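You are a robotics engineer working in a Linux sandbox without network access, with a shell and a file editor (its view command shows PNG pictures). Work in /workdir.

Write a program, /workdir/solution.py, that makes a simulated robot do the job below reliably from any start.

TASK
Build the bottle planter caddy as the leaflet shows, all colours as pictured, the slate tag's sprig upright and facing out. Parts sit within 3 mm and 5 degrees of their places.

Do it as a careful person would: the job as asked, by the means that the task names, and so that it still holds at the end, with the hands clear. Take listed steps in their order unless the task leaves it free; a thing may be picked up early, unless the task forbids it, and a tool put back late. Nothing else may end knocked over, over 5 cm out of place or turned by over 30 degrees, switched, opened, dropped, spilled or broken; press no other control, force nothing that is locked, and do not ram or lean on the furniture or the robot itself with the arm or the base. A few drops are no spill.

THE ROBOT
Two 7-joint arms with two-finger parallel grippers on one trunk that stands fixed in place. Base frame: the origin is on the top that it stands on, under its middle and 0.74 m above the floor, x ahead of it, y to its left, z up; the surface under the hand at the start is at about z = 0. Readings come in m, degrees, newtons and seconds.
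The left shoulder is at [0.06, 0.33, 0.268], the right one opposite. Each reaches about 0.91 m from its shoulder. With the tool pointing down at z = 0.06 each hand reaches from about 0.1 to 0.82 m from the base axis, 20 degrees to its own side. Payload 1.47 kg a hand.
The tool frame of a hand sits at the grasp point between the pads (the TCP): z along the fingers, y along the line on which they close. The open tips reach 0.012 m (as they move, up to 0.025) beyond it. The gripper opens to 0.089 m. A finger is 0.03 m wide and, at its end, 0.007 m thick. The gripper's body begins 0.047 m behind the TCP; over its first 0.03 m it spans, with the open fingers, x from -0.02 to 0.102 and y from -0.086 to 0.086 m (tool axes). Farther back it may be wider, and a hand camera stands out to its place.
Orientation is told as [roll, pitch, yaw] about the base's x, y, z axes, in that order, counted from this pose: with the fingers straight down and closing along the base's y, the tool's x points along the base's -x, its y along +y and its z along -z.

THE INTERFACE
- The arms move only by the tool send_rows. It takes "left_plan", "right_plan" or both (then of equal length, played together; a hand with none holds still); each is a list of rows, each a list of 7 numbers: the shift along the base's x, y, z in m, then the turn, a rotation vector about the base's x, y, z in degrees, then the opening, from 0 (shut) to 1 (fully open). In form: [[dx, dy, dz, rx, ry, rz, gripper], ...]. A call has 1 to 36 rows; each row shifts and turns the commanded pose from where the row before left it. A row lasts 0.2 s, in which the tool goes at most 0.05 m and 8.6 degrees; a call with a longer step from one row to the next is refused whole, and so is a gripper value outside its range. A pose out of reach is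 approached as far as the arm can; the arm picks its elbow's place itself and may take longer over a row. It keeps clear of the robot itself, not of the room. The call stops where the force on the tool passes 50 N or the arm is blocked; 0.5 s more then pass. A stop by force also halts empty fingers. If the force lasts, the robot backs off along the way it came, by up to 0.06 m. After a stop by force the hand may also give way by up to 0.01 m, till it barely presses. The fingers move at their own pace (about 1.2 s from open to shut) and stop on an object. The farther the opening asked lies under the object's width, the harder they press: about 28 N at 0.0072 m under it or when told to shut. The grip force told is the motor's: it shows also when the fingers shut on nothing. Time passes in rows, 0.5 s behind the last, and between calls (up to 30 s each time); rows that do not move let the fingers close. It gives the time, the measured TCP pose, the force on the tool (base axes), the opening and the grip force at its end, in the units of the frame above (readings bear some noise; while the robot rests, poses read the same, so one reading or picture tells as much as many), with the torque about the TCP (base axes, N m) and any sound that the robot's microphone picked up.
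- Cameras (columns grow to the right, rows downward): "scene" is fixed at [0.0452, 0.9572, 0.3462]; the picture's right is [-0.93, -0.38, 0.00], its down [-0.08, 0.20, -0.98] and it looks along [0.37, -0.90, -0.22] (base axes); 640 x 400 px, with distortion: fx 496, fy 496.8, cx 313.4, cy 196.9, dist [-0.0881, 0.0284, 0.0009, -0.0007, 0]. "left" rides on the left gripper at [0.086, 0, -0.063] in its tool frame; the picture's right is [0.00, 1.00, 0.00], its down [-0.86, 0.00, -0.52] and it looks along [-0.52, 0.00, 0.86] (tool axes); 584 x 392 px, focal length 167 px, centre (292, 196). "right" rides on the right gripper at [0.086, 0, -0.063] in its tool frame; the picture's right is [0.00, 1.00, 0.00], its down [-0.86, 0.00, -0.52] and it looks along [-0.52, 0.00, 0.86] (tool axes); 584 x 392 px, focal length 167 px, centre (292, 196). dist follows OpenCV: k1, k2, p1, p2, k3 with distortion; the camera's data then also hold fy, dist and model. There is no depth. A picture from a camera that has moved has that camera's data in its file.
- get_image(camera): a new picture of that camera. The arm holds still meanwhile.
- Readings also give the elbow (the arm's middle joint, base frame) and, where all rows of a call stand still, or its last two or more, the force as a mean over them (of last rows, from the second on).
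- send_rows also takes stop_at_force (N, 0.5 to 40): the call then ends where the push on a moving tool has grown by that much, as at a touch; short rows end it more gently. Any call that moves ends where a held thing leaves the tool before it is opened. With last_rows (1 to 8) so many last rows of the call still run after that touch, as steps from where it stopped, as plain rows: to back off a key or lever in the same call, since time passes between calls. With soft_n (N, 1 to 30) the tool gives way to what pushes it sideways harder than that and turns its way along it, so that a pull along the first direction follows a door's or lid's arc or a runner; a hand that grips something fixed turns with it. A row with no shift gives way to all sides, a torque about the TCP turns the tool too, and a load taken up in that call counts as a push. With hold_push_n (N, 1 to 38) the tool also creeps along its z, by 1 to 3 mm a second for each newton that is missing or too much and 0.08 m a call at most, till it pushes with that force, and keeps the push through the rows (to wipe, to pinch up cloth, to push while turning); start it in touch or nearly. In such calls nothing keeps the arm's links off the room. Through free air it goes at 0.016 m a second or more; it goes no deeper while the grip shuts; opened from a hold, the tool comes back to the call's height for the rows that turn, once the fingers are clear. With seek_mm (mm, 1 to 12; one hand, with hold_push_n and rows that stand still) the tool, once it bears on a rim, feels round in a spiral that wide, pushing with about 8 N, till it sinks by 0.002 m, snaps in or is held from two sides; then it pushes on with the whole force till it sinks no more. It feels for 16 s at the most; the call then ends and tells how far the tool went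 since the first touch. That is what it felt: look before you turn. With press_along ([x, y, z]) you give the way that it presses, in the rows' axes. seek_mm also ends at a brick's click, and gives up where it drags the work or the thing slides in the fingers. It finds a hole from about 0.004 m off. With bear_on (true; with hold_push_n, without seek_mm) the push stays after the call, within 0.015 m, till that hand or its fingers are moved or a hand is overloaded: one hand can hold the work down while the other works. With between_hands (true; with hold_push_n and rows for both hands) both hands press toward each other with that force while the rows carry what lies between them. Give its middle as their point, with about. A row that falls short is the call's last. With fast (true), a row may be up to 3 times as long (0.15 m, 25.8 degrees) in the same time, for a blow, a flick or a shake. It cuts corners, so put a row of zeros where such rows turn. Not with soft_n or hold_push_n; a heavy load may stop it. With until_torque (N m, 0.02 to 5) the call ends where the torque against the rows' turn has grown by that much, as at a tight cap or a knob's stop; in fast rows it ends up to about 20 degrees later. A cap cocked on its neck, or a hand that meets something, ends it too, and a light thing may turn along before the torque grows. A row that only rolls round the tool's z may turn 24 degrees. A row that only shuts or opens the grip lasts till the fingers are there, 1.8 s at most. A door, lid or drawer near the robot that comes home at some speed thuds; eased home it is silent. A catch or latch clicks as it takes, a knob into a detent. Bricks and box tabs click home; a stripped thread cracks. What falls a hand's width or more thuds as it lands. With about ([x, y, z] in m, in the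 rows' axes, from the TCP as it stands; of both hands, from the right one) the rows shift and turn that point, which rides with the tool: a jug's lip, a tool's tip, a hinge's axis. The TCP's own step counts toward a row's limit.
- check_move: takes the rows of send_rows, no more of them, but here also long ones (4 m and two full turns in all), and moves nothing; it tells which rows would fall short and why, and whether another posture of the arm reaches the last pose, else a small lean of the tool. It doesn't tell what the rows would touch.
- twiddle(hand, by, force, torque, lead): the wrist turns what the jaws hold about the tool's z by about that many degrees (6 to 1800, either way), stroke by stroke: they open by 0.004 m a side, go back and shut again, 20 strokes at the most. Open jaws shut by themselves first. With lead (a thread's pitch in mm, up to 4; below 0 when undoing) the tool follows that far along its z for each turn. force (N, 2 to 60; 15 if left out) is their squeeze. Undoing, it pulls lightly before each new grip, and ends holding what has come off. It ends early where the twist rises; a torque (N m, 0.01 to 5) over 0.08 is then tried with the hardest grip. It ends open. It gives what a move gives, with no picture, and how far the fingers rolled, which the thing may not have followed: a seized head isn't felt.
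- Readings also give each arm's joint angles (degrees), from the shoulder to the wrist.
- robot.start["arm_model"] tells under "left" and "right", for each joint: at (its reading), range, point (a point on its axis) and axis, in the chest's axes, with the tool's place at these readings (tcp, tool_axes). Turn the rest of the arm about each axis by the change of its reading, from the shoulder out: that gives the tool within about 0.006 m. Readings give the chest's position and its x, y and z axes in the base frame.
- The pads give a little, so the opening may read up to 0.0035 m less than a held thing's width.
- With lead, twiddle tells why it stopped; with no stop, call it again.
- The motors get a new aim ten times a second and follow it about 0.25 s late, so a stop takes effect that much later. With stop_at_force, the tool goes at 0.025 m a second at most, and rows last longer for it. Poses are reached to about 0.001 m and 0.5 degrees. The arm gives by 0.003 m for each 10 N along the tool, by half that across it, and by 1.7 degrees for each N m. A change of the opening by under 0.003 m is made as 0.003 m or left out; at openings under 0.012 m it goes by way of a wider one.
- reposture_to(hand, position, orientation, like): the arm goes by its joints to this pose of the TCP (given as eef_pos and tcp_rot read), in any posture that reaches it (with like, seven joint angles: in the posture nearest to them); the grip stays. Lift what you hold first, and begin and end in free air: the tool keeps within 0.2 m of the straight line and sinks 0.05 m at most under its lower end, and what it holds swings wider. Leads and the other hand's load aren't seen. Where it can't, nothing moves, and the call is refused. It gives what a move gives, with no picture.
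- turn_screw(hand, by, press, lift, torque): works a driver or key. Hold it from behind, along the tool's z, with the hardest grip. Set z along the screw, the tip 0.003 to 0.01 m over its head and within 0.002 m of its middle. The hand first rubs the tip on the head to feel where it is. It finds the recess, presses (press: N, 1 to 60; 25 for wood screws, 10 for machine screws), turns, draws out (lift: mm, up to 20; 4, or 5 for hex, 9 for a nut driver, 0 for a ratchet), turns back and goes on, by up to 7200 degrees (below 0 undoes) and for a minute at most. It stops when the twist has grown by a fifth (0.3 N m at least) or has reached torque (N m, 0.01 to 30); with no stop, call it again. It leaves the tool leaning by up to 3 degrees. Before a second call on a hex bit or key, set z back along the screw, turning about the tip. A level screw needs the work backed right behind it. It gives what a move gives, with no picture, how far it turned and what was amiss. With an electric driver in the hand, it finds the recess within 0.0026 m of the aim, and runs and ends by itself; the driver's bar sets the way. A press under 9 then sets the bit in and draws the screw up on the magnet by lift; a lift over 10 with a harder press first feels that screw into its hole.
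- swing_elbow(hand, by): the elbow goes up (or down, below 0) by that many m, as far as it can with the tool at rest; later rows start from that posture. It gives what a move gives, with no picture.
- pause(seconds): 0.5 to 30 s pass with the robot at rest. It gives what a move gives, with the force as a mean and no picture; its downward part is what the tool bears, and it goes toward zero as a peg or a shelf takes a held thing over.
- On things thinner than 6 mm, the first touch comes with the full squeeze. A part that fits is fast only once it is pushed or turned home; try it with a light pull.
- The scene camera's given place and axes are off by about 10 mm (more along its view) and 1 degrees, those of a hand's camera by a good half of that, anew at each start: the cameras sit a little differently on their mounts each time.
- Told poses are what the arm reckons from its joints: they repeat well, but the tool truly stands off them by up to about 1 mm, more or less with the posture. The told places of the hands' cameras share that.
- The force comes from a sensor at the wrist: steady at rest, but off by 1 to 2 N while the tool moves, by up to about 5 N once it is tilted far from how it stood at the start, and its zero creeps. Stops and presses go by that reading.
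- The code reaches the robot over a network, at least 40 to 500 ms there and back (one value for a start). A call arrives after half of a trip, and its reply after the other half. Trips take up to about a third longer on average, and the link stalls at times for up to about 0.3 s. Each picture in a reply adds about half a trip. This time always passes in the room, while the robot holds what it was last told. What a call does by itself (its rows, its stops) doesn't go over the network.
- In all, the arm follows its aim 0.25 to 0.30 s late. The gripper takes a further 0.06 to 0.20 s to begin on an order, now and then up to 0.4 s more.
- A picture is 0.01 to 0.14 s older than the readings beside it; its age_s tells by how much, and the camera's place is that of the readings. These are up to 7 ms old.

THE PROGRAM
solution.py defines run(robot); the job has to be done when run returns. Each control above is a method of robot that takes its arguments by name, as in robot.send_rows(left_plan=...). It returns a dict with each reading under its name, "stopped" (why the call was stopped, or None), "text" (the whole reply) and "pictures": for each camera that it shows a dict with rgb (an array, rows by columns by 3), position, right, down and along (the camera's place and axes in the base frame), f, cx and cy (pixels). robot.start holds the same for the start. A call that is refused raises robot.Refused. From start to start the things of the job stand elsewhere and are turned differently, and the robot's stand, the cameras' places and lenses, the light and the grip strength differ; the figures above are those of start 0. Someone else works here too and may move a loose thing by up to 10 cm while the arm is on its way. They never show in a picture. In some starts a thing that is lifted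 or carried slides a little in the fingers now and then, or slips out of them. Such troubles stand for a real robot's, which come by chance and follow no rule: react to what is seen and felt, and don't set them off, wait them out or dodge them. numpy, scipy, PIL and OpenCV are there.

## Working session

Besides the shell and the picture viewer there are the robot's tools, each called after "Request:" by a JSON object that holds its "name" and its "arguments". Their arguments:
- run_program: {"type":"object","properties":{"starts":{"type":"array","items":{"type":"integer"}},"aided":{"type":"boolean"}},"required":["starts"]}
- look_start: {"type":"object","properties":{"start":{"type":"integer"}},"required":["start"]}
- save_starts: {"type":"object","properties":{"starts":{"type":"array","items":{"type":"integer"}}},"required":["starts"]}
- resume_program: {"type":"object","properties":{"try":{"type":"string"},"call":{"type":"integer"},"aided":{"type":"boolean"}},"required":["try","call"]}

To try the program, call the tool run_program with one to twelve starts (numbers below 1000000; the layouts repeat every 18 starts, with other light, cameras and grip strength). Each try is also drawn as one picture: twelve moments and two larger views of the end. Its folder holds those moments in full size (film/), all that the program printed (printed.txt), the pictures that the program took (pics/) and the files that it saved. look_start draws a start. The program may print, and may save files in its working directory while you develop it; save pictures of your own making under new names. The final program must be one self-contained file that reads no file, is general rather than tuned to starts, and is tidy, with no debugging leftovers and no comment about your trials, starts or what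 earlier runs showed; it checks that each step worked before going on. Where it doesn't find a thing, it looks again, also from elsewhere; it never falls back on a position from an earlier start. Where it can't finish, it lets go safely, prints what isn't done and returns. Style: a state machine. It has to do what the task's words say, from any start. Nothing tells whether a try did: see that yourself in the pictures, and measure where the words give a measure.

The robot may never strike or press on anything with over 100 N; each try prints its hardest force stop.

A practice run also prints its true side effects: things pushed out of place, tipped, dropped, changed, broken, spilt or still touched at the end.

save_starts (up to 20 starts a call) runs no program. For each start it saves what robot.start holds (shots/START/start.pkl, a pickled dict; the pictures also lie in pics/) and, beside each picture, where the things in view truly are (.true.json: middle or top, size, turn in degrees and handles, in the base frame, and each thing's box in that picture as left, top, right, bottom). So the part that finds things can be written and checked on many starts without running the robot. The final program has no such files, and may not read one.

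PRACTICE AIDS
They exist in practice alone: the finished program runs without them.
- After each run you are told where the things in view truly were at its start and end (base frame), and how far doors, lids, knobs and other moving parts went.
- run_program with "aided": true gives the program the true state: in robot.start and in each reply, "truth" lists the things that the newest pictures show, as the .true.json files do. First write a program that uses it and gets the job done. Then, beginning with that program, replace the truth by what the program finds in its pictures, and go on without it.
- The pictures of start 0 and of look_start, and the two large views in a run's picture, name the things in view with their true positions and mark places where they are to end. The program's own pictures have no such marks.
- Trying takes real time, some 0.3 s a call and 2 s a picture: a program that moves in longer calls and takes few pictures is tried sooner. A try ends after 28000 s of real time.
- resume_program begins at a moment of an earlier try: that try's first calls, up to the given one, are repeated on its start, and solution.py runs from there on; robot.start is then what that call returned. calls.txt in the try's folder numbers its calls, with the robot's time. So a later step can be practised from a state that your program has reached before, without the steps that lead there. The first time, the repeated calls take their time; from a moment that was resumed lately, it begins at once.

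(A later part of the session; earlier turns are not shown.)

View /workdir/tmp/a.png

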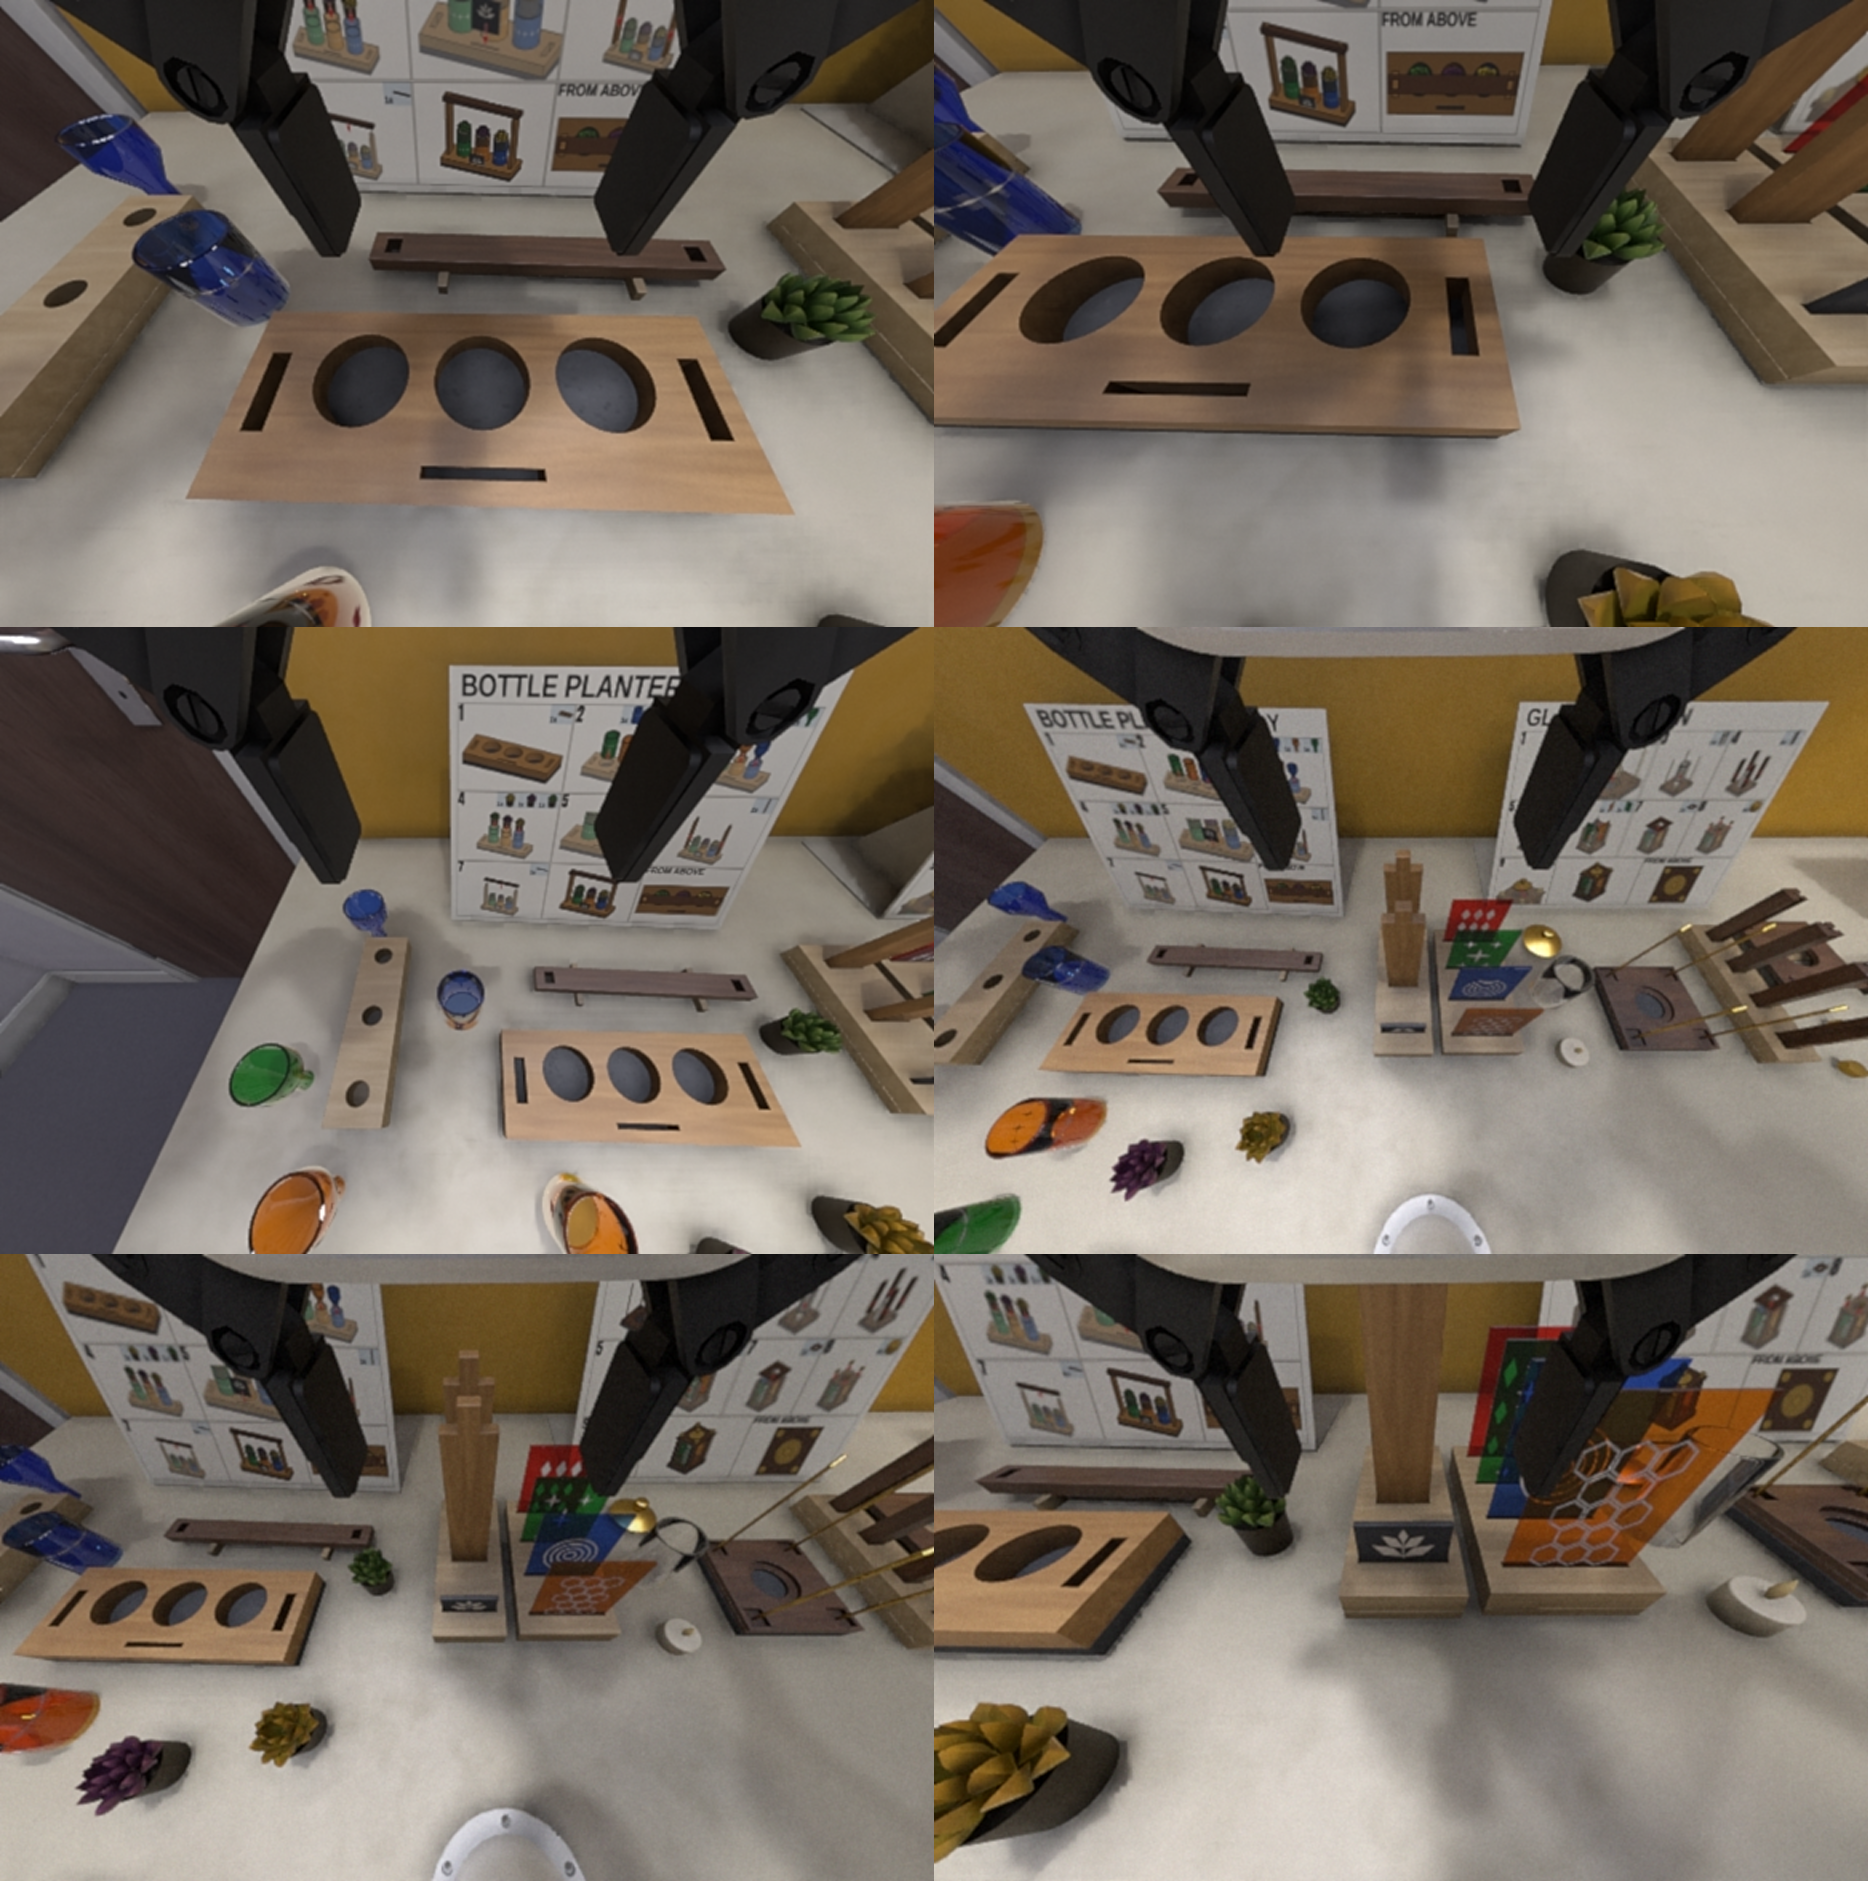

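```bash
cd /workdir
cat > geo.py <<'E'
import numpy as np, cv2, json, pickle
from scipy.spatial.transform import Rotation as Rot
from scipy.optimize import least_squares
from scipy.ndimage import map_coordinates, gaussian_filter
def cam_of(p):
    return np.array([p['right'],p['down'],p['along']]).T, np.array(p['position'])
def orth(R):
    u,_,v=np.linalg.svd(R); return u@v
def corrected(p,c):
    R,t=cam_of(p); R=orth(R)
    return R@Rot.from_rotvec(c[3:6]).as_matrix(), t+R@c[:3]
def proj(R,t,P,f=166.8,cx=292.,cy=196.):
    q=(P-t)@R
    return np.stack([cx+f*q[...,0]/q[...,2],cy+f*q[...,1]/q[...,2]],-1)
def ortho(p,c,centre,yaw,z,w,h,res,off=0.0):
    R,t=corrected(p,c)
    u=(np.arange(int(w/res))+.5)*res-w/2; v=-((np.arange(int(h/res))+.5)*res-h/2)
    U,V=np.meshgrid(u,v); ca,sa=np.cos(yaw),np.sin(yaw)
    P=np.stack([centre[0]+ca*U-sa*V,centre[1]+sa*U+ca*V,U*0+z],-1)
    uv=(proj(R,t,P)+off).astype(np.float32)
    return cv2.remap(p['rgb'],uv[...,0],uv[...,1],cv2.INTER_CUBIC)
E
python3 - <<'E'
from geo import *
L=pickle.load(open('runs/003_start1/log.pkl','rb'))
for i,(h,r,l) in enumerate(L): print(i,h,l[h+'_eef_pos'],l[h+'_tcp_rot'])
p=L[11][1]['pictures']['left']
o=ortho(p,np.zeros(6),(0.294,0.026),np.radians(-91),0.034,.32,.14,.0002)
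cv2.imwrite('tmp/a.png',o[...,::-1])
E
```

```text
0 left [0.4298, 0.0155, 0.3] [0.1, 0.0, 0.2]
1 left [0.5498, -0.0801, 0.2806] [-0.1, -24.5, 0.3]
2 left [0.5145, -0.0805, 0.2107] [-0.1, -25.3, 0.2]
3 left [0.4796, -0.0803, 0.1403] [-0.1, -25.3, 0.2]
4 left [0.5496, 0.0198, 0.28] [0.0, -25.0, 0.1]
5 left [0.5142, 0.0192, 0.2098] [-0.1, -25.2, 0.2]
6 left [0.4803, 0.0201, 0.1397] [0.0, -25.2, 0.2]
7 left [0.5498, 0.1187, 0.2798] [-0.1, -25.1, 0.1]
8 left [0.5151, 0.12, 0.2103] [-0.1, -25.1, 0.2]
9 left [0.4799, 0.1202, 0.1395] [0.0, -25.2, 0.2]
10 left [0.3501, 0.0297, 0.2508] [0.1, -0.1, 0.0]
11 left [0.3305, 0.0299, 0.1305] [0.1, -0.1, 0.0]
12 left [0.3002, -0.0706, 0.0898] [0.1, -0.1, 0.0]
13 left [0.2997, 0.03, 0.0902] [-0.1, -0.1, 0.0]
14 left [0.3498, 0.2001, 0.3007] [-0.2, -0.2, 0.0]
15 right [0.2997, -0.2997, 0.35] [0.0, -0.1, 0.1]
16 right [0.2692, -0.3005, 0.2502] [0.2, 0.0, 0.1]
17 right [0.2691, -0.3002, 0.12] [0.2, -9.7, 0.0]
```

View /workdir/tmp/a.png

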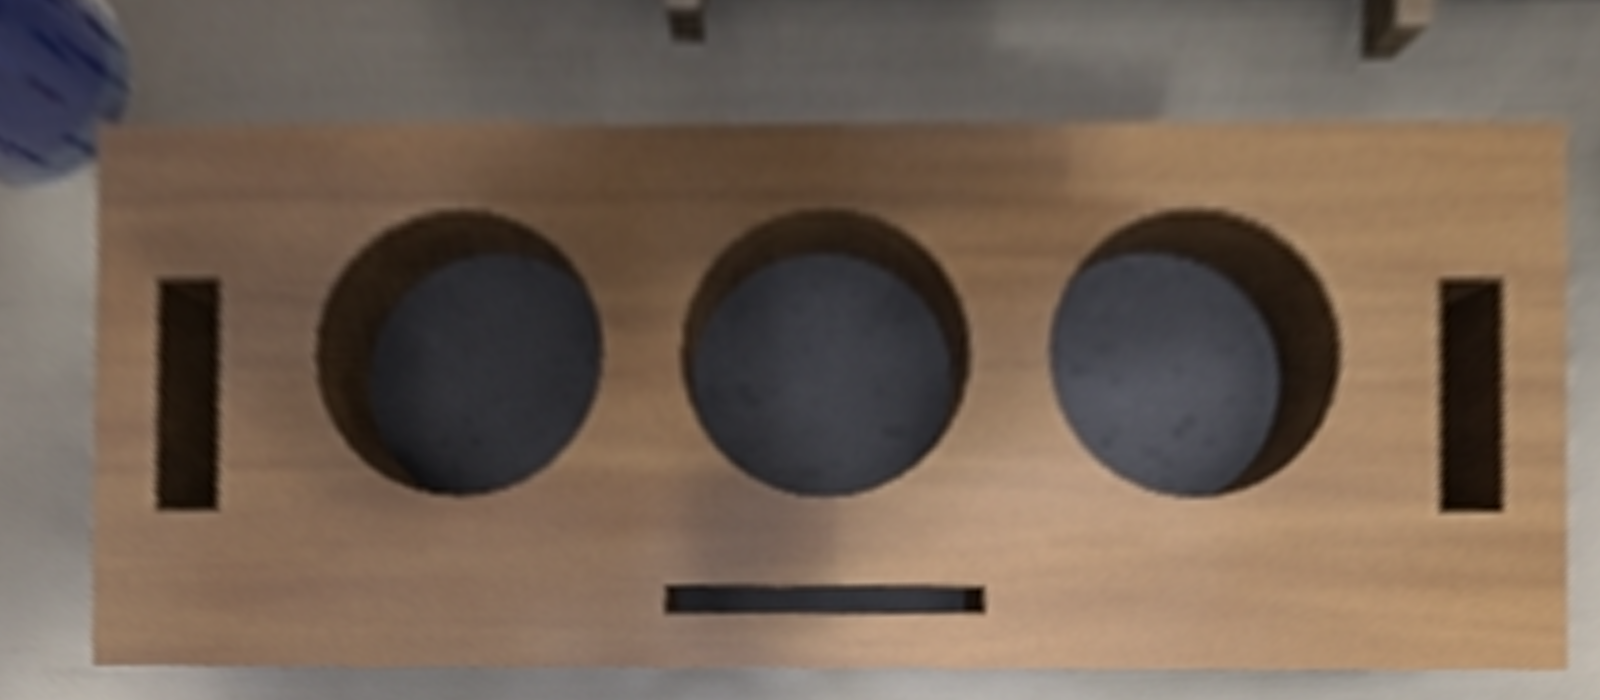

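```bash
cd /workdir; cat > kin.py <<'E'
import numpy as np
from scipy.spatial.transform import Rotation as Rot
R0=np.diag([-1.,1,-1])
def rot(r,p,y): return Rot.from_euler('xyz',[r,p,y],degrees=True).as_matrix()@R0
def skew(a): return np.array([[0,-a[2],a[1]],[a[2],0,-a[0]],[-a[1],a[0],0]])
class Kin:
    def __init__(s,start,h):
        m=start['arm_model'][h]; c=np.array(start['chest position'])
        s.q0=np.radians(m['at']); s.lim=np.radians(m['range']); s.pt=np.array(m['point'])+c
        s.ax=np.array(m['axis']); s.ax/=np.linalg.norm(s.ax,axis=1)[:,None]
        s.tcp=np.array(m['tcp'])+c; s.R=np.array(m['tool_axes']).T
        s.K=np.array([skew(a) for a in s.ax]); s.K2=s.K@s.K
    def fk(s,q):
        d=q-s.q0; Rs=np.eye(3)+np.sin(d)[:,None,None]*s.K+(1-np.cos(d))[:,None,None]*s.K2
        R=np.eye(3);t=np.zeros(3);P=np.zeros((7,3));A=np.zeros((7,3))
        for i in range(7):
            P[i]=R@s.pt[i]+t;A[i]=R@s.ax[i]
            R=R@Rs[i];t=P[i]-R@s.pt[i]
        return R@s.tcp+t,R@s.R,P,A
E
python3 - <<'E'
from kin import *
import pickle
st=pickle.load(open('shots/1/start.pkl','rb'))
L=pickle.load(open('runs/003_start1/log.pkl','rb'))
np.set_printoptions(precision=4,suppress=True,linewidth=150)
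for h,r,l in L[::3]+L[-2:]:
    k=Kin(st,h); p,R,P,A=k.fk(np.radians(l[h+'_joint angles']))
    print(h,p-l[h+'_eef_pos'],Rot.from_matrix(R@rot(*l[h+'_tcp_rot']).T).as_rotvec(degrees=True),P[3],l[h+'_elbow'])
    pc=r['pictures'][h]; Rm=rot(*l[h+'_tcp_rot']); print('   cam in tool',Rm.T@(pc['position']-l[h+'_eef_pos']),Rm.T@pc['along'],Rm.T@pc['right'],pc['age_s'])
for h in('left','right'):
    k=Kin(st,h);p,R,P,A=k.fk(np.zeros(7));print(h,p,'\n',R,'\n',np.hstack([P,A]))
for s in range(18):
    st=pickle.load(open(f'shots/{s}/start.pkl','rb')); print(s,st['left_tcp_rot'],st['left_joint angles'],st['right_tcp_rot'],st['right_joint angles'])
E
```

```text
left [-0.      0.0004 -0.    ] [ 0.0648  0.0447 -0.0155] [0.1037 0.2906 0.5597] [0.104, 0.291, 0.56]
   cam in tool [ 0.0865  0.0003 -0.0631] [-0.5155 -0.0009  0.8569] [-0.001   1.      0.0005] 0.042
left [0.0003 0.0004 0.0001] [0.0682 0.0415 0.0186] [0.1329 0.2041 0.5276] [0.133, 0.204, 0.5279]
   cam in tool [ 0.0863  0.0003 -0.0629] [-0.5148  0.0005  0.8573] [-0.0009  1.     -0.001 ] 0.02
left [ 0.0003  0.0001 -0.    ] [ 0.007  -0.0244 -0.0517] [0.1171 0.2612 0.5519] [0.1171, 0.2611, 0.552]
   cam in tool [ 0.087   0.0004 -0.0635] [-0.5156 -0.0003  0.8568] [-0.0004  1.      0.0001] 0.035
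left [0.     0.0001 0.0001] [ 0.0186  0.0188 -0.013 ] [0.0979 0.3186 0.563 ] [0.0982, 0.3191, 0.5631]
   cam in tool [ 0.0864 -0.     -0.0632] [-0.5152 -0.0003  0.857 ] [-0.0008  1.      0.    ] 0.029
left [ 0.     -0.0003  0.0003] [-0.0155 -0.0443  0.0053] [0.0982 0.2263 0.5443] [0.0981, 0.226, 0.5441]
   cam in tool [ 0.086   0.     -0.0633] [-0.5169  0.0011  0.8561] [ 0.001   1.     -0.0007] 0.026
right [-0.     -0.0005 -0.0003] [-0.065   0.0974  0.0103] [-0.0328 -0.5281  0.4697] [-0.0331, -0.528, 0.47]
   cam in tool [ 0.0857 -0.0011 -0.0648] [-0.5156  0.0018  0.8568] [ 0.001   1.     -0.0016] 0.027
right [0.0004 0.0002 0.0001] [ 0.1456 -0.0506  0.0457] [-0.0695 -0.5483  0.4232] [-0.07, -0.548, 0.4229]
   cam in tool [ 0.0856 -0.0007 -0.0645] [-0.5168  0.0014  0.8561] [ 0.0004  1.     -0.0015] 0.032
right [0.0003 0.0001 0.0001] [ 0.0176 -0.0745 -0.0073] [-0.1277 -0.5341  0.376 ] [-0.128, -0.534, 0.3759]
   cam in tool [ 0.0853 -0.0005 -0.0646] [-0.5173  0.001   0.8558] [ 0.0002  1.     -0.001 ] 0.036
left [-0.041   0.3301  1.1503] 
 [[-1.      0.0001  0.    ]
 [-0.0001 -1.      0.    ]
 [ 0.      0.      1.    ]] 
 [[ 0.0601  0.3301  0.2679  0.      0.     -1.    ]
 [ 0.0601  0.3301  0.2679 -0.      1.      0.    ]
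 [ 0.0601  0.3301  0.5609 -0.0001  0.0001 -1.    ]
 [ 0.1126  0.3301  0.5609 -0.0002  1.     -0.    ]
 [ 0.0351  0.3301  0.9035  0.0001 -0.0001 -1.    ]
 [ 0.0351  0.3301  0.9035 -0.0001  1.     -0.    ]
 [-0.0409  0.3301  1.0005 -0.     -0.     -1.    ]]
right [-0.0408 -0.3299  1.1503] 
 [[-1.     -0.0001 -0.0001]
 [ 0.0001 -1.     -0.0002]
 [-0.0001 -0.0002  1.    ]] 
 [[ 0.0601 -0.3299  0.2679  0.      0.      1.    ]
 [ 0.0601 -0.3299  0.2679  0.      1.      0.    ]
 [ 0.0601 -0.3299  0.5609  0.0001  0.      1.    ]
 [ 0.1126 -0.3299  0.5609  0.0001  1.      0.0001]
 [ 0.0351 -0.3299  0.9035  0.     -0.0001  1.    ]
 [ 0.0351 -0.3299  0.9035  0.0001  1.      0.0002]
 [-0.0409 -0.3299  1.0005 -0.0001 -0.0002  1.    ]]
0 [0.1, 0.0, 0.0] [44.2, -14.9, -6.3, 119.4, -1.7, 75.4, -141.4] [0.0, 0.0, 0.1] [75.1, -37.0, -51.7, 129.2, -28.9, 77.6, -143.5]
1 [0.0, 0.0, 0.1] [53.4, -10.0, -24.3, 117.4, -4.3, 71.9, -149.1] [0.2, -0.1, 0.1] [77.1, -34.7, -48.8, 121.9, -25.4, 83.2, -143.0]
2 [0.1, 0.1, 0.1] [39.5, -11.5, -13.2, 123.6, -2.9, 67.8, -152.3] [-0.1, -0.1, -0.1] [79.3, -34.8, -47.3, 125.5, -25.3, 80.7, -138.0]
3 [0.0, 0.0, 0.1] [52.1, -9.4, -22.7, 116.1, -3.7, 72.6, -149.2] [0.0, -0.1, 0.0] [83.9, -50.0, -55.4, 128.4, -39.2, 86.6, -136.4]
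4 [0.0, 0.0, 0.0] [-86.5, -15.1, -2.0, 113.8, -0.5, 81.4, 91.7] [0.0, 0.0, 0.0] [43.8, 3.9, 5.0, 93.2, -0.3, 82.9, -131.1]
5 [0.1, 0.0, 0.1] [78.0, -40.5, -44.4, 124.0, -27.1, 87.7, -137.5] [-0.1, -0.1, 0.1] [25.8, -4.3, 4.1, 118.5, 0.2, 65.8, -150.3]
6 [0.0, 0.0, 0.0] [-87.1, -15.3, -1.5, 116.3, -0.4, 78.9, 91.6] [0.1, 0.1, 0.1] [44.3, 4.3, 4.6, 103.4, -0.2, 72.4, -131.0]
7 [0.0, 0.0, 0.0] [50.2, -31.0, -27.7, 127.0, -14.0, 81.3, -151.8] [0.0, -0.1, 0.0] [28.0, 2.8, 7.6, 106.8, -0.4, 70.4, -144.3]
8 [0.0, 0.0, 0.0] [40.7, -9.6, -0.6, 117.7, -0.1, 71.9, -139.8] [0.1, -0.1, 0.1] [65.8, -54.4, -41.0, 127.9, -32.5, 97.1, -145.7]
9 [0.0, 0.0, 0.0] [73.4, -34.6, -41.4, 120.4, -22.1, 87.1, -141.4] [0.0, 0.0, 0.0] [81.5, -18.1, -49.4, 119.6, -14.3, 72.9, -142.1]
10 [0.1, 0.2, 0.1] [34.6, -10.5, 4.5, 110.3, 0.8, 80.4, -141.0] [0.0, -0.1, 0.1] [75.5, -42.9, -40.9, 120.6, -26.6, 93.9, -138.9]
11 [0.0, 0.0, -0.1] [79.1, -29.9, -45.2, 117.7, -20.8, 84.7, -140.2] [0.0, -0.1, 0.0] [81.1, -18.5, -50.1, 123.1, -15.1, 69.6, -142.1]
12 [0.0, 0.0, 0.1] [27.2, 4.5, 10.0, 93.3, -0.8, 82.3, -142.7] [0.0, 0.0, 0.0] [74.4, -38.5, -51.7, 131.1, -30.0, 77.1, -143.0]
13 [0.0, 0.1, -0.2] [-51.0, -29.0, 31.5, 124.2, 14.8, 81.5, 154.8] [0.0, 0.0, 0.0] [18.6, 15.1, 21.2, 93.0, -5.7, 72.9, -139.3]
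14 [0.0, -0.1, 0.1] [51.4, -16.1, -12.7, 116.4, -3.7, 79.3, -140.1] [0.1, 0.1, 0.0] [-59.0, -30.8, 39.0, 121.4, 19.0, 83.8, 153.7]
15 [0.1, -0.1, 0.0] [74.8, -40.9, -45.3, 130.9, -28.2, 81.6, -138.2] [0.0, 0.1, 0.1] [11.5, 3.8, 18.1, 108.2, -1.2, 68.3, -150.0]
16 [0.1, 0.1, -0.1] [-87.1, -15.2, -1.5, 116.4, -0.5, 78.8, 91.4] [0.0, 0.0, 0.0] [43.4, 20.1, 4.4, 85.0, -1.5, 75.0, -132.1]
17 [0.0, 0.0, 0.0] [-44.9, -17.6, 26.1, 129.9, 8.4, 66.2, 156.8] [0.0, 0.0, -0.1] [27.1, 7.6, 12.7, 95.2, -1.7, 77.4, -139.8]
```

```bash
cd /workdir; cat > explib.py <<'E'
import numpy as np, time, pickle
from scipy.spatial.transform import Rotation as Rot
R0=np.diag([-1.,1,-1])
np.set_printoptions(precision=4,suppress=True,linewidth=170)
def rot(r,p,y): return Rot.from_euler('xyz',[r,p,y],degrees=True).as_matrix()@R0
AX={'left':np.array([.06,.33]),'right':np.array([.06,-.33])}
class H:
    def __init__(s,robot):
        s.r=robot; s.last=robot.start
        s.p={h:np.array(robot.start[h+'_eef_pos']) for h in('left','right')}
        s.R={h:rot(*robot.start[h+'_tcp_rot']) for h in('left','right')}
        s.e={h:np.array(robot.start[h+'_tcp_rot']) for h in('left','right')}
        s.g={'left':1,'right':1}; s.log=[]
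    def sync(s,h):
        s.p[h]=np.array(s.last[h+'_eef_pos']); e=np.array(s.last[h+'_tcp_rot']); s.R[h]=rot(*e)
        e[2]+=360*np.round((s.e[h][2]-e[2])/360); s.e[h]=e
    def go(s,h,p=None,e=None,g=None,step=.04,still=0,quiet=False,**k):
        p=s.p[h] if p is None else np.array(p,float); e=s.e[h] if e is None else np.array(e,float); g=s.g[h] if g is None else g
        d=p-s.p[h]; de=e-s.e[h]
        n=int(max(1,np.ceil(np.linalg.norm(d)/step),np.ceil(np.linalg.norm(de)/8)))
        rows=[];R=s.R[h]
        for i in range(1,n+1):
            R2=rot(*(s.e[h]+de*i/n)); rows.append([*(d/n),*Rot.from_matrix(R2@R.T).as_rotvec(degrees=True),g]); R=R2
        rows+=[[0,0,0,0,0,0,g]]*still
        for i in range(0,len(rows),36):
            r=s.r.send_rows(**{h+'_plan':rows[i:i+36]},**k)
        s.p[h]=p;s.R[h]=R;s.g[h]=g;s.e[h]=e;s.last=r
        err=np.array(r[h+'_eef_pos'])-p
        if not quiet: print('go',h,p,e,'t',r['t'],'err',err*1000,r[h+'_tcp_rot'],'q',r[h+'_joint angles'],'F',r[h+'_ft_force'],r[h+'_wrist_torque'],'w',r[h+'_grip_width'],r[h+'_gripper_force'],r['stopped'])
        std=('stopped','text','t','pictures','truth','chest')
        ex={k:v for k,v in r.items() if not k.startswith(('left_','right_','chest')) and k not in std and 'joints allow' not in k}
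        if ex: print('   ',ex)
        if r['stopped'] or np.linalg.norm(err)>.006: s.sync(h)
        return r
    def rel(s,h,d,**k): return s.go(h,s.p[h]+d,**k)
    def pic(s,h,tag=''):
        r=s.r.get_image(camera=h); s.log.append((h,r,s.last,tag)); s.truth=r.get('truth'); return r
    def thing(s,name):
        return [t for t in s.truth if t['name']==name]
    def save(s): pickle.dump(s.log,open('log.pkl','wb'))
E
cat > e1.py <<'E'
def run(robot):
    a=H(robot)
    a.go('right',[.30,-.55,.35],[0,0,-30])
    for p,e in [([.33,.03,.16],[0,0,0]),([.30,.07,.16],[0,0,45]),([.29,.08,.16],[0,0,90]),([.26,.05,.16],[0,0,135]),([.24,.03,.16],[0,0,180]),([.29,-.02,.16],[0,0,270]),([.29,.0,.24],[0,-20,270]),([.29,.03,.24],[0,-20,180]),([.29,.03,.22],[0,15,90]),([.29,.03,.11],[0,0,90]),([.33,.03,.11],[0,0,0])]:
        a.go('left',p,e,still=2); a.pic('left','base')
    for d in ([.0003,0,0],[.0003,0,0],[.0003,0,0],[-.0003,0,0],[-.0003,0,0],[0,.0003,0],[0,.0003,0],[0,-.001,0],[0,0,-.001],[0,0,0],[0,0,0]):
        a.rel('left',d)
    # handle, succulent, cup, neck from near
    a.go('left',[.43,-.03,.12],[0,0,0],still=2); a.pic('left','handle')
    a.go('left',[.43,-.13,.09],[0,0,0],still=2); a.pic('left','handle')
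    a.go('left',[.33,-.10,.14],[0,0,0])
    a.go('left',[.40,-.16,.14],[0,0,0],still=2); a.pic('left','succ')
    a.go('left',[.38,.21,.2],[0,0,0])
    a.go('left',[.381,.212,.13],[0,0,0],still=2); a.pic('left','cup')
    a.go('left',[.381,.212,.07],[0,0,0],still=2); a.pic('left','cup')
    a.go('left',[.381,.212,.2],[0,0,0])
    a.go('left',[.5,.343,.2],[0,0,40])
    a.go('left',[.5,.343,.14],[0,0,40],still=2); a.pic('left','neck')
    a.go('left',[.5,.343,.08],[0,0,40],still=2); a.pic('left','neck')
    a.go('left',[.5,.343,.14],[0,0,40])
    a.go('left',[.50,.343,.14],[0,-35,40],still=2); a.pic('left','neck')
    a.go('left',[.4,.25,.35],[0,0,40])
    # the other gripper
    a.go('right',[.40,-.12,.40],[0,0,-90])
    a.go('left',[.40,.25,.48],[0,0,270])
    a.go('left',[.40,.03,.52],[0,-50,270],still=2)
    for g in (1,.74,.58,.36,.1,0):
        a.go('right',g=g,still=6); a.pic('left','grip')
    a.go('right',e=[0,0,-180],g=.6,still=3); a.pic('left','grip')
    a.go('right',e=[0,0,-270],g=.6,still=3); a.pic('left','grip')
    a.go('right',e=[0,0,-90],g=1)
    a.go('left',[.40,.25,.48],[0,0,270])
    a.go('left',[.40,.45,.35],[0,0,90])
    # rack from the right hand
    a.go('right',[.40,-.30,.34],[0,0,-90],still=2); a.pic('right','rack')
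    a.go('right',[.40,-.29,.27],[0,0,-90],still=2); a.pic('right','rack')
    a.go('right',[.40,-.25,.28],[0,-20,-90],still=2); a.pic('right','rack')
    a.go('right',[.36,-.30,.27],[0,0,-180],still=2); a.pic('right','rack')
    a.go('right',[.38,-.30,.27],[0,0,-20],still=2); a.pic('right','rack')
    a.go('right',[.38,-.30,.35],[0,0,-90])
    for p,e in [([.33,.03,.3],[0,0,0]),([.33,.03,.16],[0,0,0]),([.29,-.02,.16],[0,0,-90]),([.24,.03,.16],[0,0,-180]),([.29,.08,.16],[0,0,-270])]:
        a.go('right',p,e,still=2); a.pic('right','base')
    a.save()
E
cat explib.py e1.py > solution.py
```

```text
(no output)
```

Request:
{"name": "run_program", "arguments": {"starts": [1], "aided": true}}

```text
start 1: the program ran to its end; ended at 147 s after 99 calls; force stops 0; side effects: none; picture: runs/004_start1/film.png
truly, at the start (base frame, m): caddy base middle [0.294, 0.026, 0.017], turned -91.0 degrees; green bottle cup middle [0.092, 0.148, 0.035], turned 61.0 degrees; green bottle neck middle [0.298, 0.398, 0.04], turned -25.0 degrees; green succulent middle [0.344, -0.184, 0.031], turned 89.0 degrees; amber bottle cup middle [0.187, 0.106, 0.035], turned 171.0 degrees; amber bottle neck middle [0.201, 0.338, 0.04], turned 23.0 degrees; purple succulent middle [0.151, -0.018, 0.031], turned 43.0 degrees; blue bottle cup middle [0.381, 0.212, 0.035], turned -85.0 degrees; blue bottle neck middle [0.5, 0.343, 0.04], turned -155.0 degrees; yellow succulent middle [0.179, -0.139, 0.031], turned -78.0 degrees; end board middle [0.365, -0.3, 0.115], turned 0.0 degrees; end board middle [0.435, -0.3, 0.115], turned 0.0 degrees; handle bar middle [0.412, -0.026, 0.019], turned -93.0 degrees; engraved slate tag middle [0.295, -0.3, 0.037], turned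 -90.0 degrees; planter leaflet middle [0.614, 0.016, 0.133], turned -93.0 degrees; red lantern pane middle [0.442, -0.408, 0.071], turned -90.0 degrees
truly, at the end (base frame, m): caddy base middle [0.294, 0.026, 0.017], turned -91.0 degrees; green bottle cup middle [0.092, 0.148, 0.035], turned 61.0 degrees; green bottle neck middle [0.298, 0.398, 0.04], turned -25.0 degrees; green succulent middle [0.344, -0.184, 0.031], turned 89.0 degrees; amber bottle cup middle [0.187, 0.106, 0.035], turned 171.0 degrees; amber bottle neck middle [0.201, 0.338, 0.04], turned 23.0 degrees; purple succulent middle [0.151, -0.018, 0.031], turned 43.0 degrees; blue bottle cup middle [0.381, 0.212, 0.035], turned -85.0 degrees; yellow succulent middle [0.179, -0.139, 0.031], turned -78.0 degrees; end board middle [0.365, -0.3, 0.115], turned 0.0 degrees; end board middle [0.435, -0.3, 0.115], turned 0.0 degrees; handle bar middle [0.412, -0.026, 0.019], turned -93.0 degrees; engraved slate tag middle [0.295, -0.3, 0.037], turned -90.0 degrees; handle rest middle [0.412, -0.026, 0.006], turned -93.0 degrees; bottle neck rack middle [0.365, 0.32, 0.017], turned -90.0 degrees; planter leaflet middle [0.614, 0.016, 0.133], turned -93.0 degrees
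.5  1.9] [0.2, -0.1, -89.8] q [0.2, -17.8, 9.5, 92.1, 3.0, 105.2, 100.2] F [-0.2, 0.0, -0.5] [0.0, -0.04, -0.01] w 0.089 0.1 None
go left [0.4  0.45 0.35] [ 0.  0. 90.] t 114.3 err [-0.1  0.3  0.1] [0.3, 0.1, 90.0] q [29.7, -30.0, -36.7, 118.3, -17.3, 87.0, -92.2] F [0.0, -0.2, 0.0] [0.03, -0.01, -0.01] w 0.089 0.0 None
go right [ 0.4  -0.3   0.34] [  0.   0. -90.] t 116.3 err [-0.5 -0.7  0.5] [0.1, 0.0, -90.0] q [37.9, -30.2, -24.7, 123.6, -12.2, 84.4, -72.6] F [0.2, 0.2, 0.0] [-0.02, 0.04, 0.01] w 0.0883 0.0 None
go right [ 0.4  -0.29  0.27] [  0.   0. -90.] t 117.9 err [-1.  -0.9  0.7] [0.0, 0.0, -90.0] q [37.3, -29.9, -25.4, 134.9, -12.9, 72.9, -71.3] F [-0.2, 0.2, -0.4] [-0.02, -0.04, 0.02] w 0.0883 0.1 None
go right [ 0.4  -0.25  0.28] [  0. -20. -90.] t 119.6 err [-0.9 -1.   1. ] [0.2, -19.8, -90.0] q [39.0, -20.1, -12.0, 128.0, -21.8, 81.9, -56.9] F [-0.1, -0.1, -0.7] [-0.02, -0.01, 0.01] w 0.0883 0.1 None
go right [ 0.36 -0.3   0.27] [   0.    0. -180.] t 123.2 err [-0.5 -1.4  1.3] [0.0, 0.1, -179.9] q [19.4, -36.0, -11.1, 141.1, -6.8, 74.4, 12.2] F [-0.1, 0.2, -0.1] [-0.03, -0.02, 0.01] w 0.0883 0.1 None
go right [ 0.38 -0.3   0.27] [  0.   0. -20.] t 128.3 err [-0.7 -1.1  0.9] [0.1, -0.1, -20.1] q [59.0, -43.9, -40.8, 136.8, -27.3, 80.3, -127.8] F [0.2, -0.3, 0.3] [0.05, 0.03, 0.01] w 0.0883 0.1 None
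go right [ 0.38 -0.3   0.35] [  0.   0. -90.] t 130.8 err [-0.2 -1.4  0.9] [0.2, 0.2, -90.0] q [42.5, -35.3, -26.2, 124.4, -14.6, 87.8, -68.9] F [0.0, 0.1, -0.4] [-0.01, 0.0, 0.01] w 0.0883 0.1 None
go right [0.33 0.03 0.3 ] [0. 0. 0.] t 134.2 err [-0.7 -1.4  0.7] [-0.2, 0.0, 0.0] q [73.0, -6.2, -18.8, 111.3, -2.2, 74.7, -125.2] F [-0.1, -0.3, -0.1] [0.04, -0.03, 0.01] w 0.0883 0.1 None
go right [0.33 0.03 0.16] [0. 0. 0.] t 136.2 err [-0.7 -1.8  0.8] [-0.2, 0.0, 0.0] q [70.9, 0.8, -17.8, 127.7, 0.2, 51.7, -127.0] F [-0.2, 0.0, -0.3] [0.01, -0.03, 0.02] w 0.0883 0.0 None
go right [ 0.29 -0.02  0.16] [  0.   0. -90.] t 139.7 err [-0.1 -1.9  1.1] [0.1, 0.2, -90.0] q [69.3, -11.8, -15.8, 140.8, -4.0, 50.4, -33.5] F [0.1, -0.2, 0.2] [0.03, 0.01, 0.01] w 0.0883 0.1 None
go right [0.24 0.03 0.16] [   0.    0. -180.] t 143.3 err [-1.  -1.6  0.9] [-0.1, 0.0, -179.9] q [63.4, -8.1, 0.0, 137.6, 0.0, 50.4, 63.3] F [0.0, -0.4, 0.0] [0.05, -0.01, 0.02] w 0.0883 0.1 None
go right [0.29 0.08 0.16] [   0.    0. -270.] t 146.8 err [-0.3 -0.9  0.5] [0.1, 0.1, 89.9] q [58.5, 4.5, 2.2, 123.2, -0.1, 52.4, 150.8] F [-0.1, -0.1, 0.1] [0.02, -0.02, 0.02] w 0.0883 0.1 None
```

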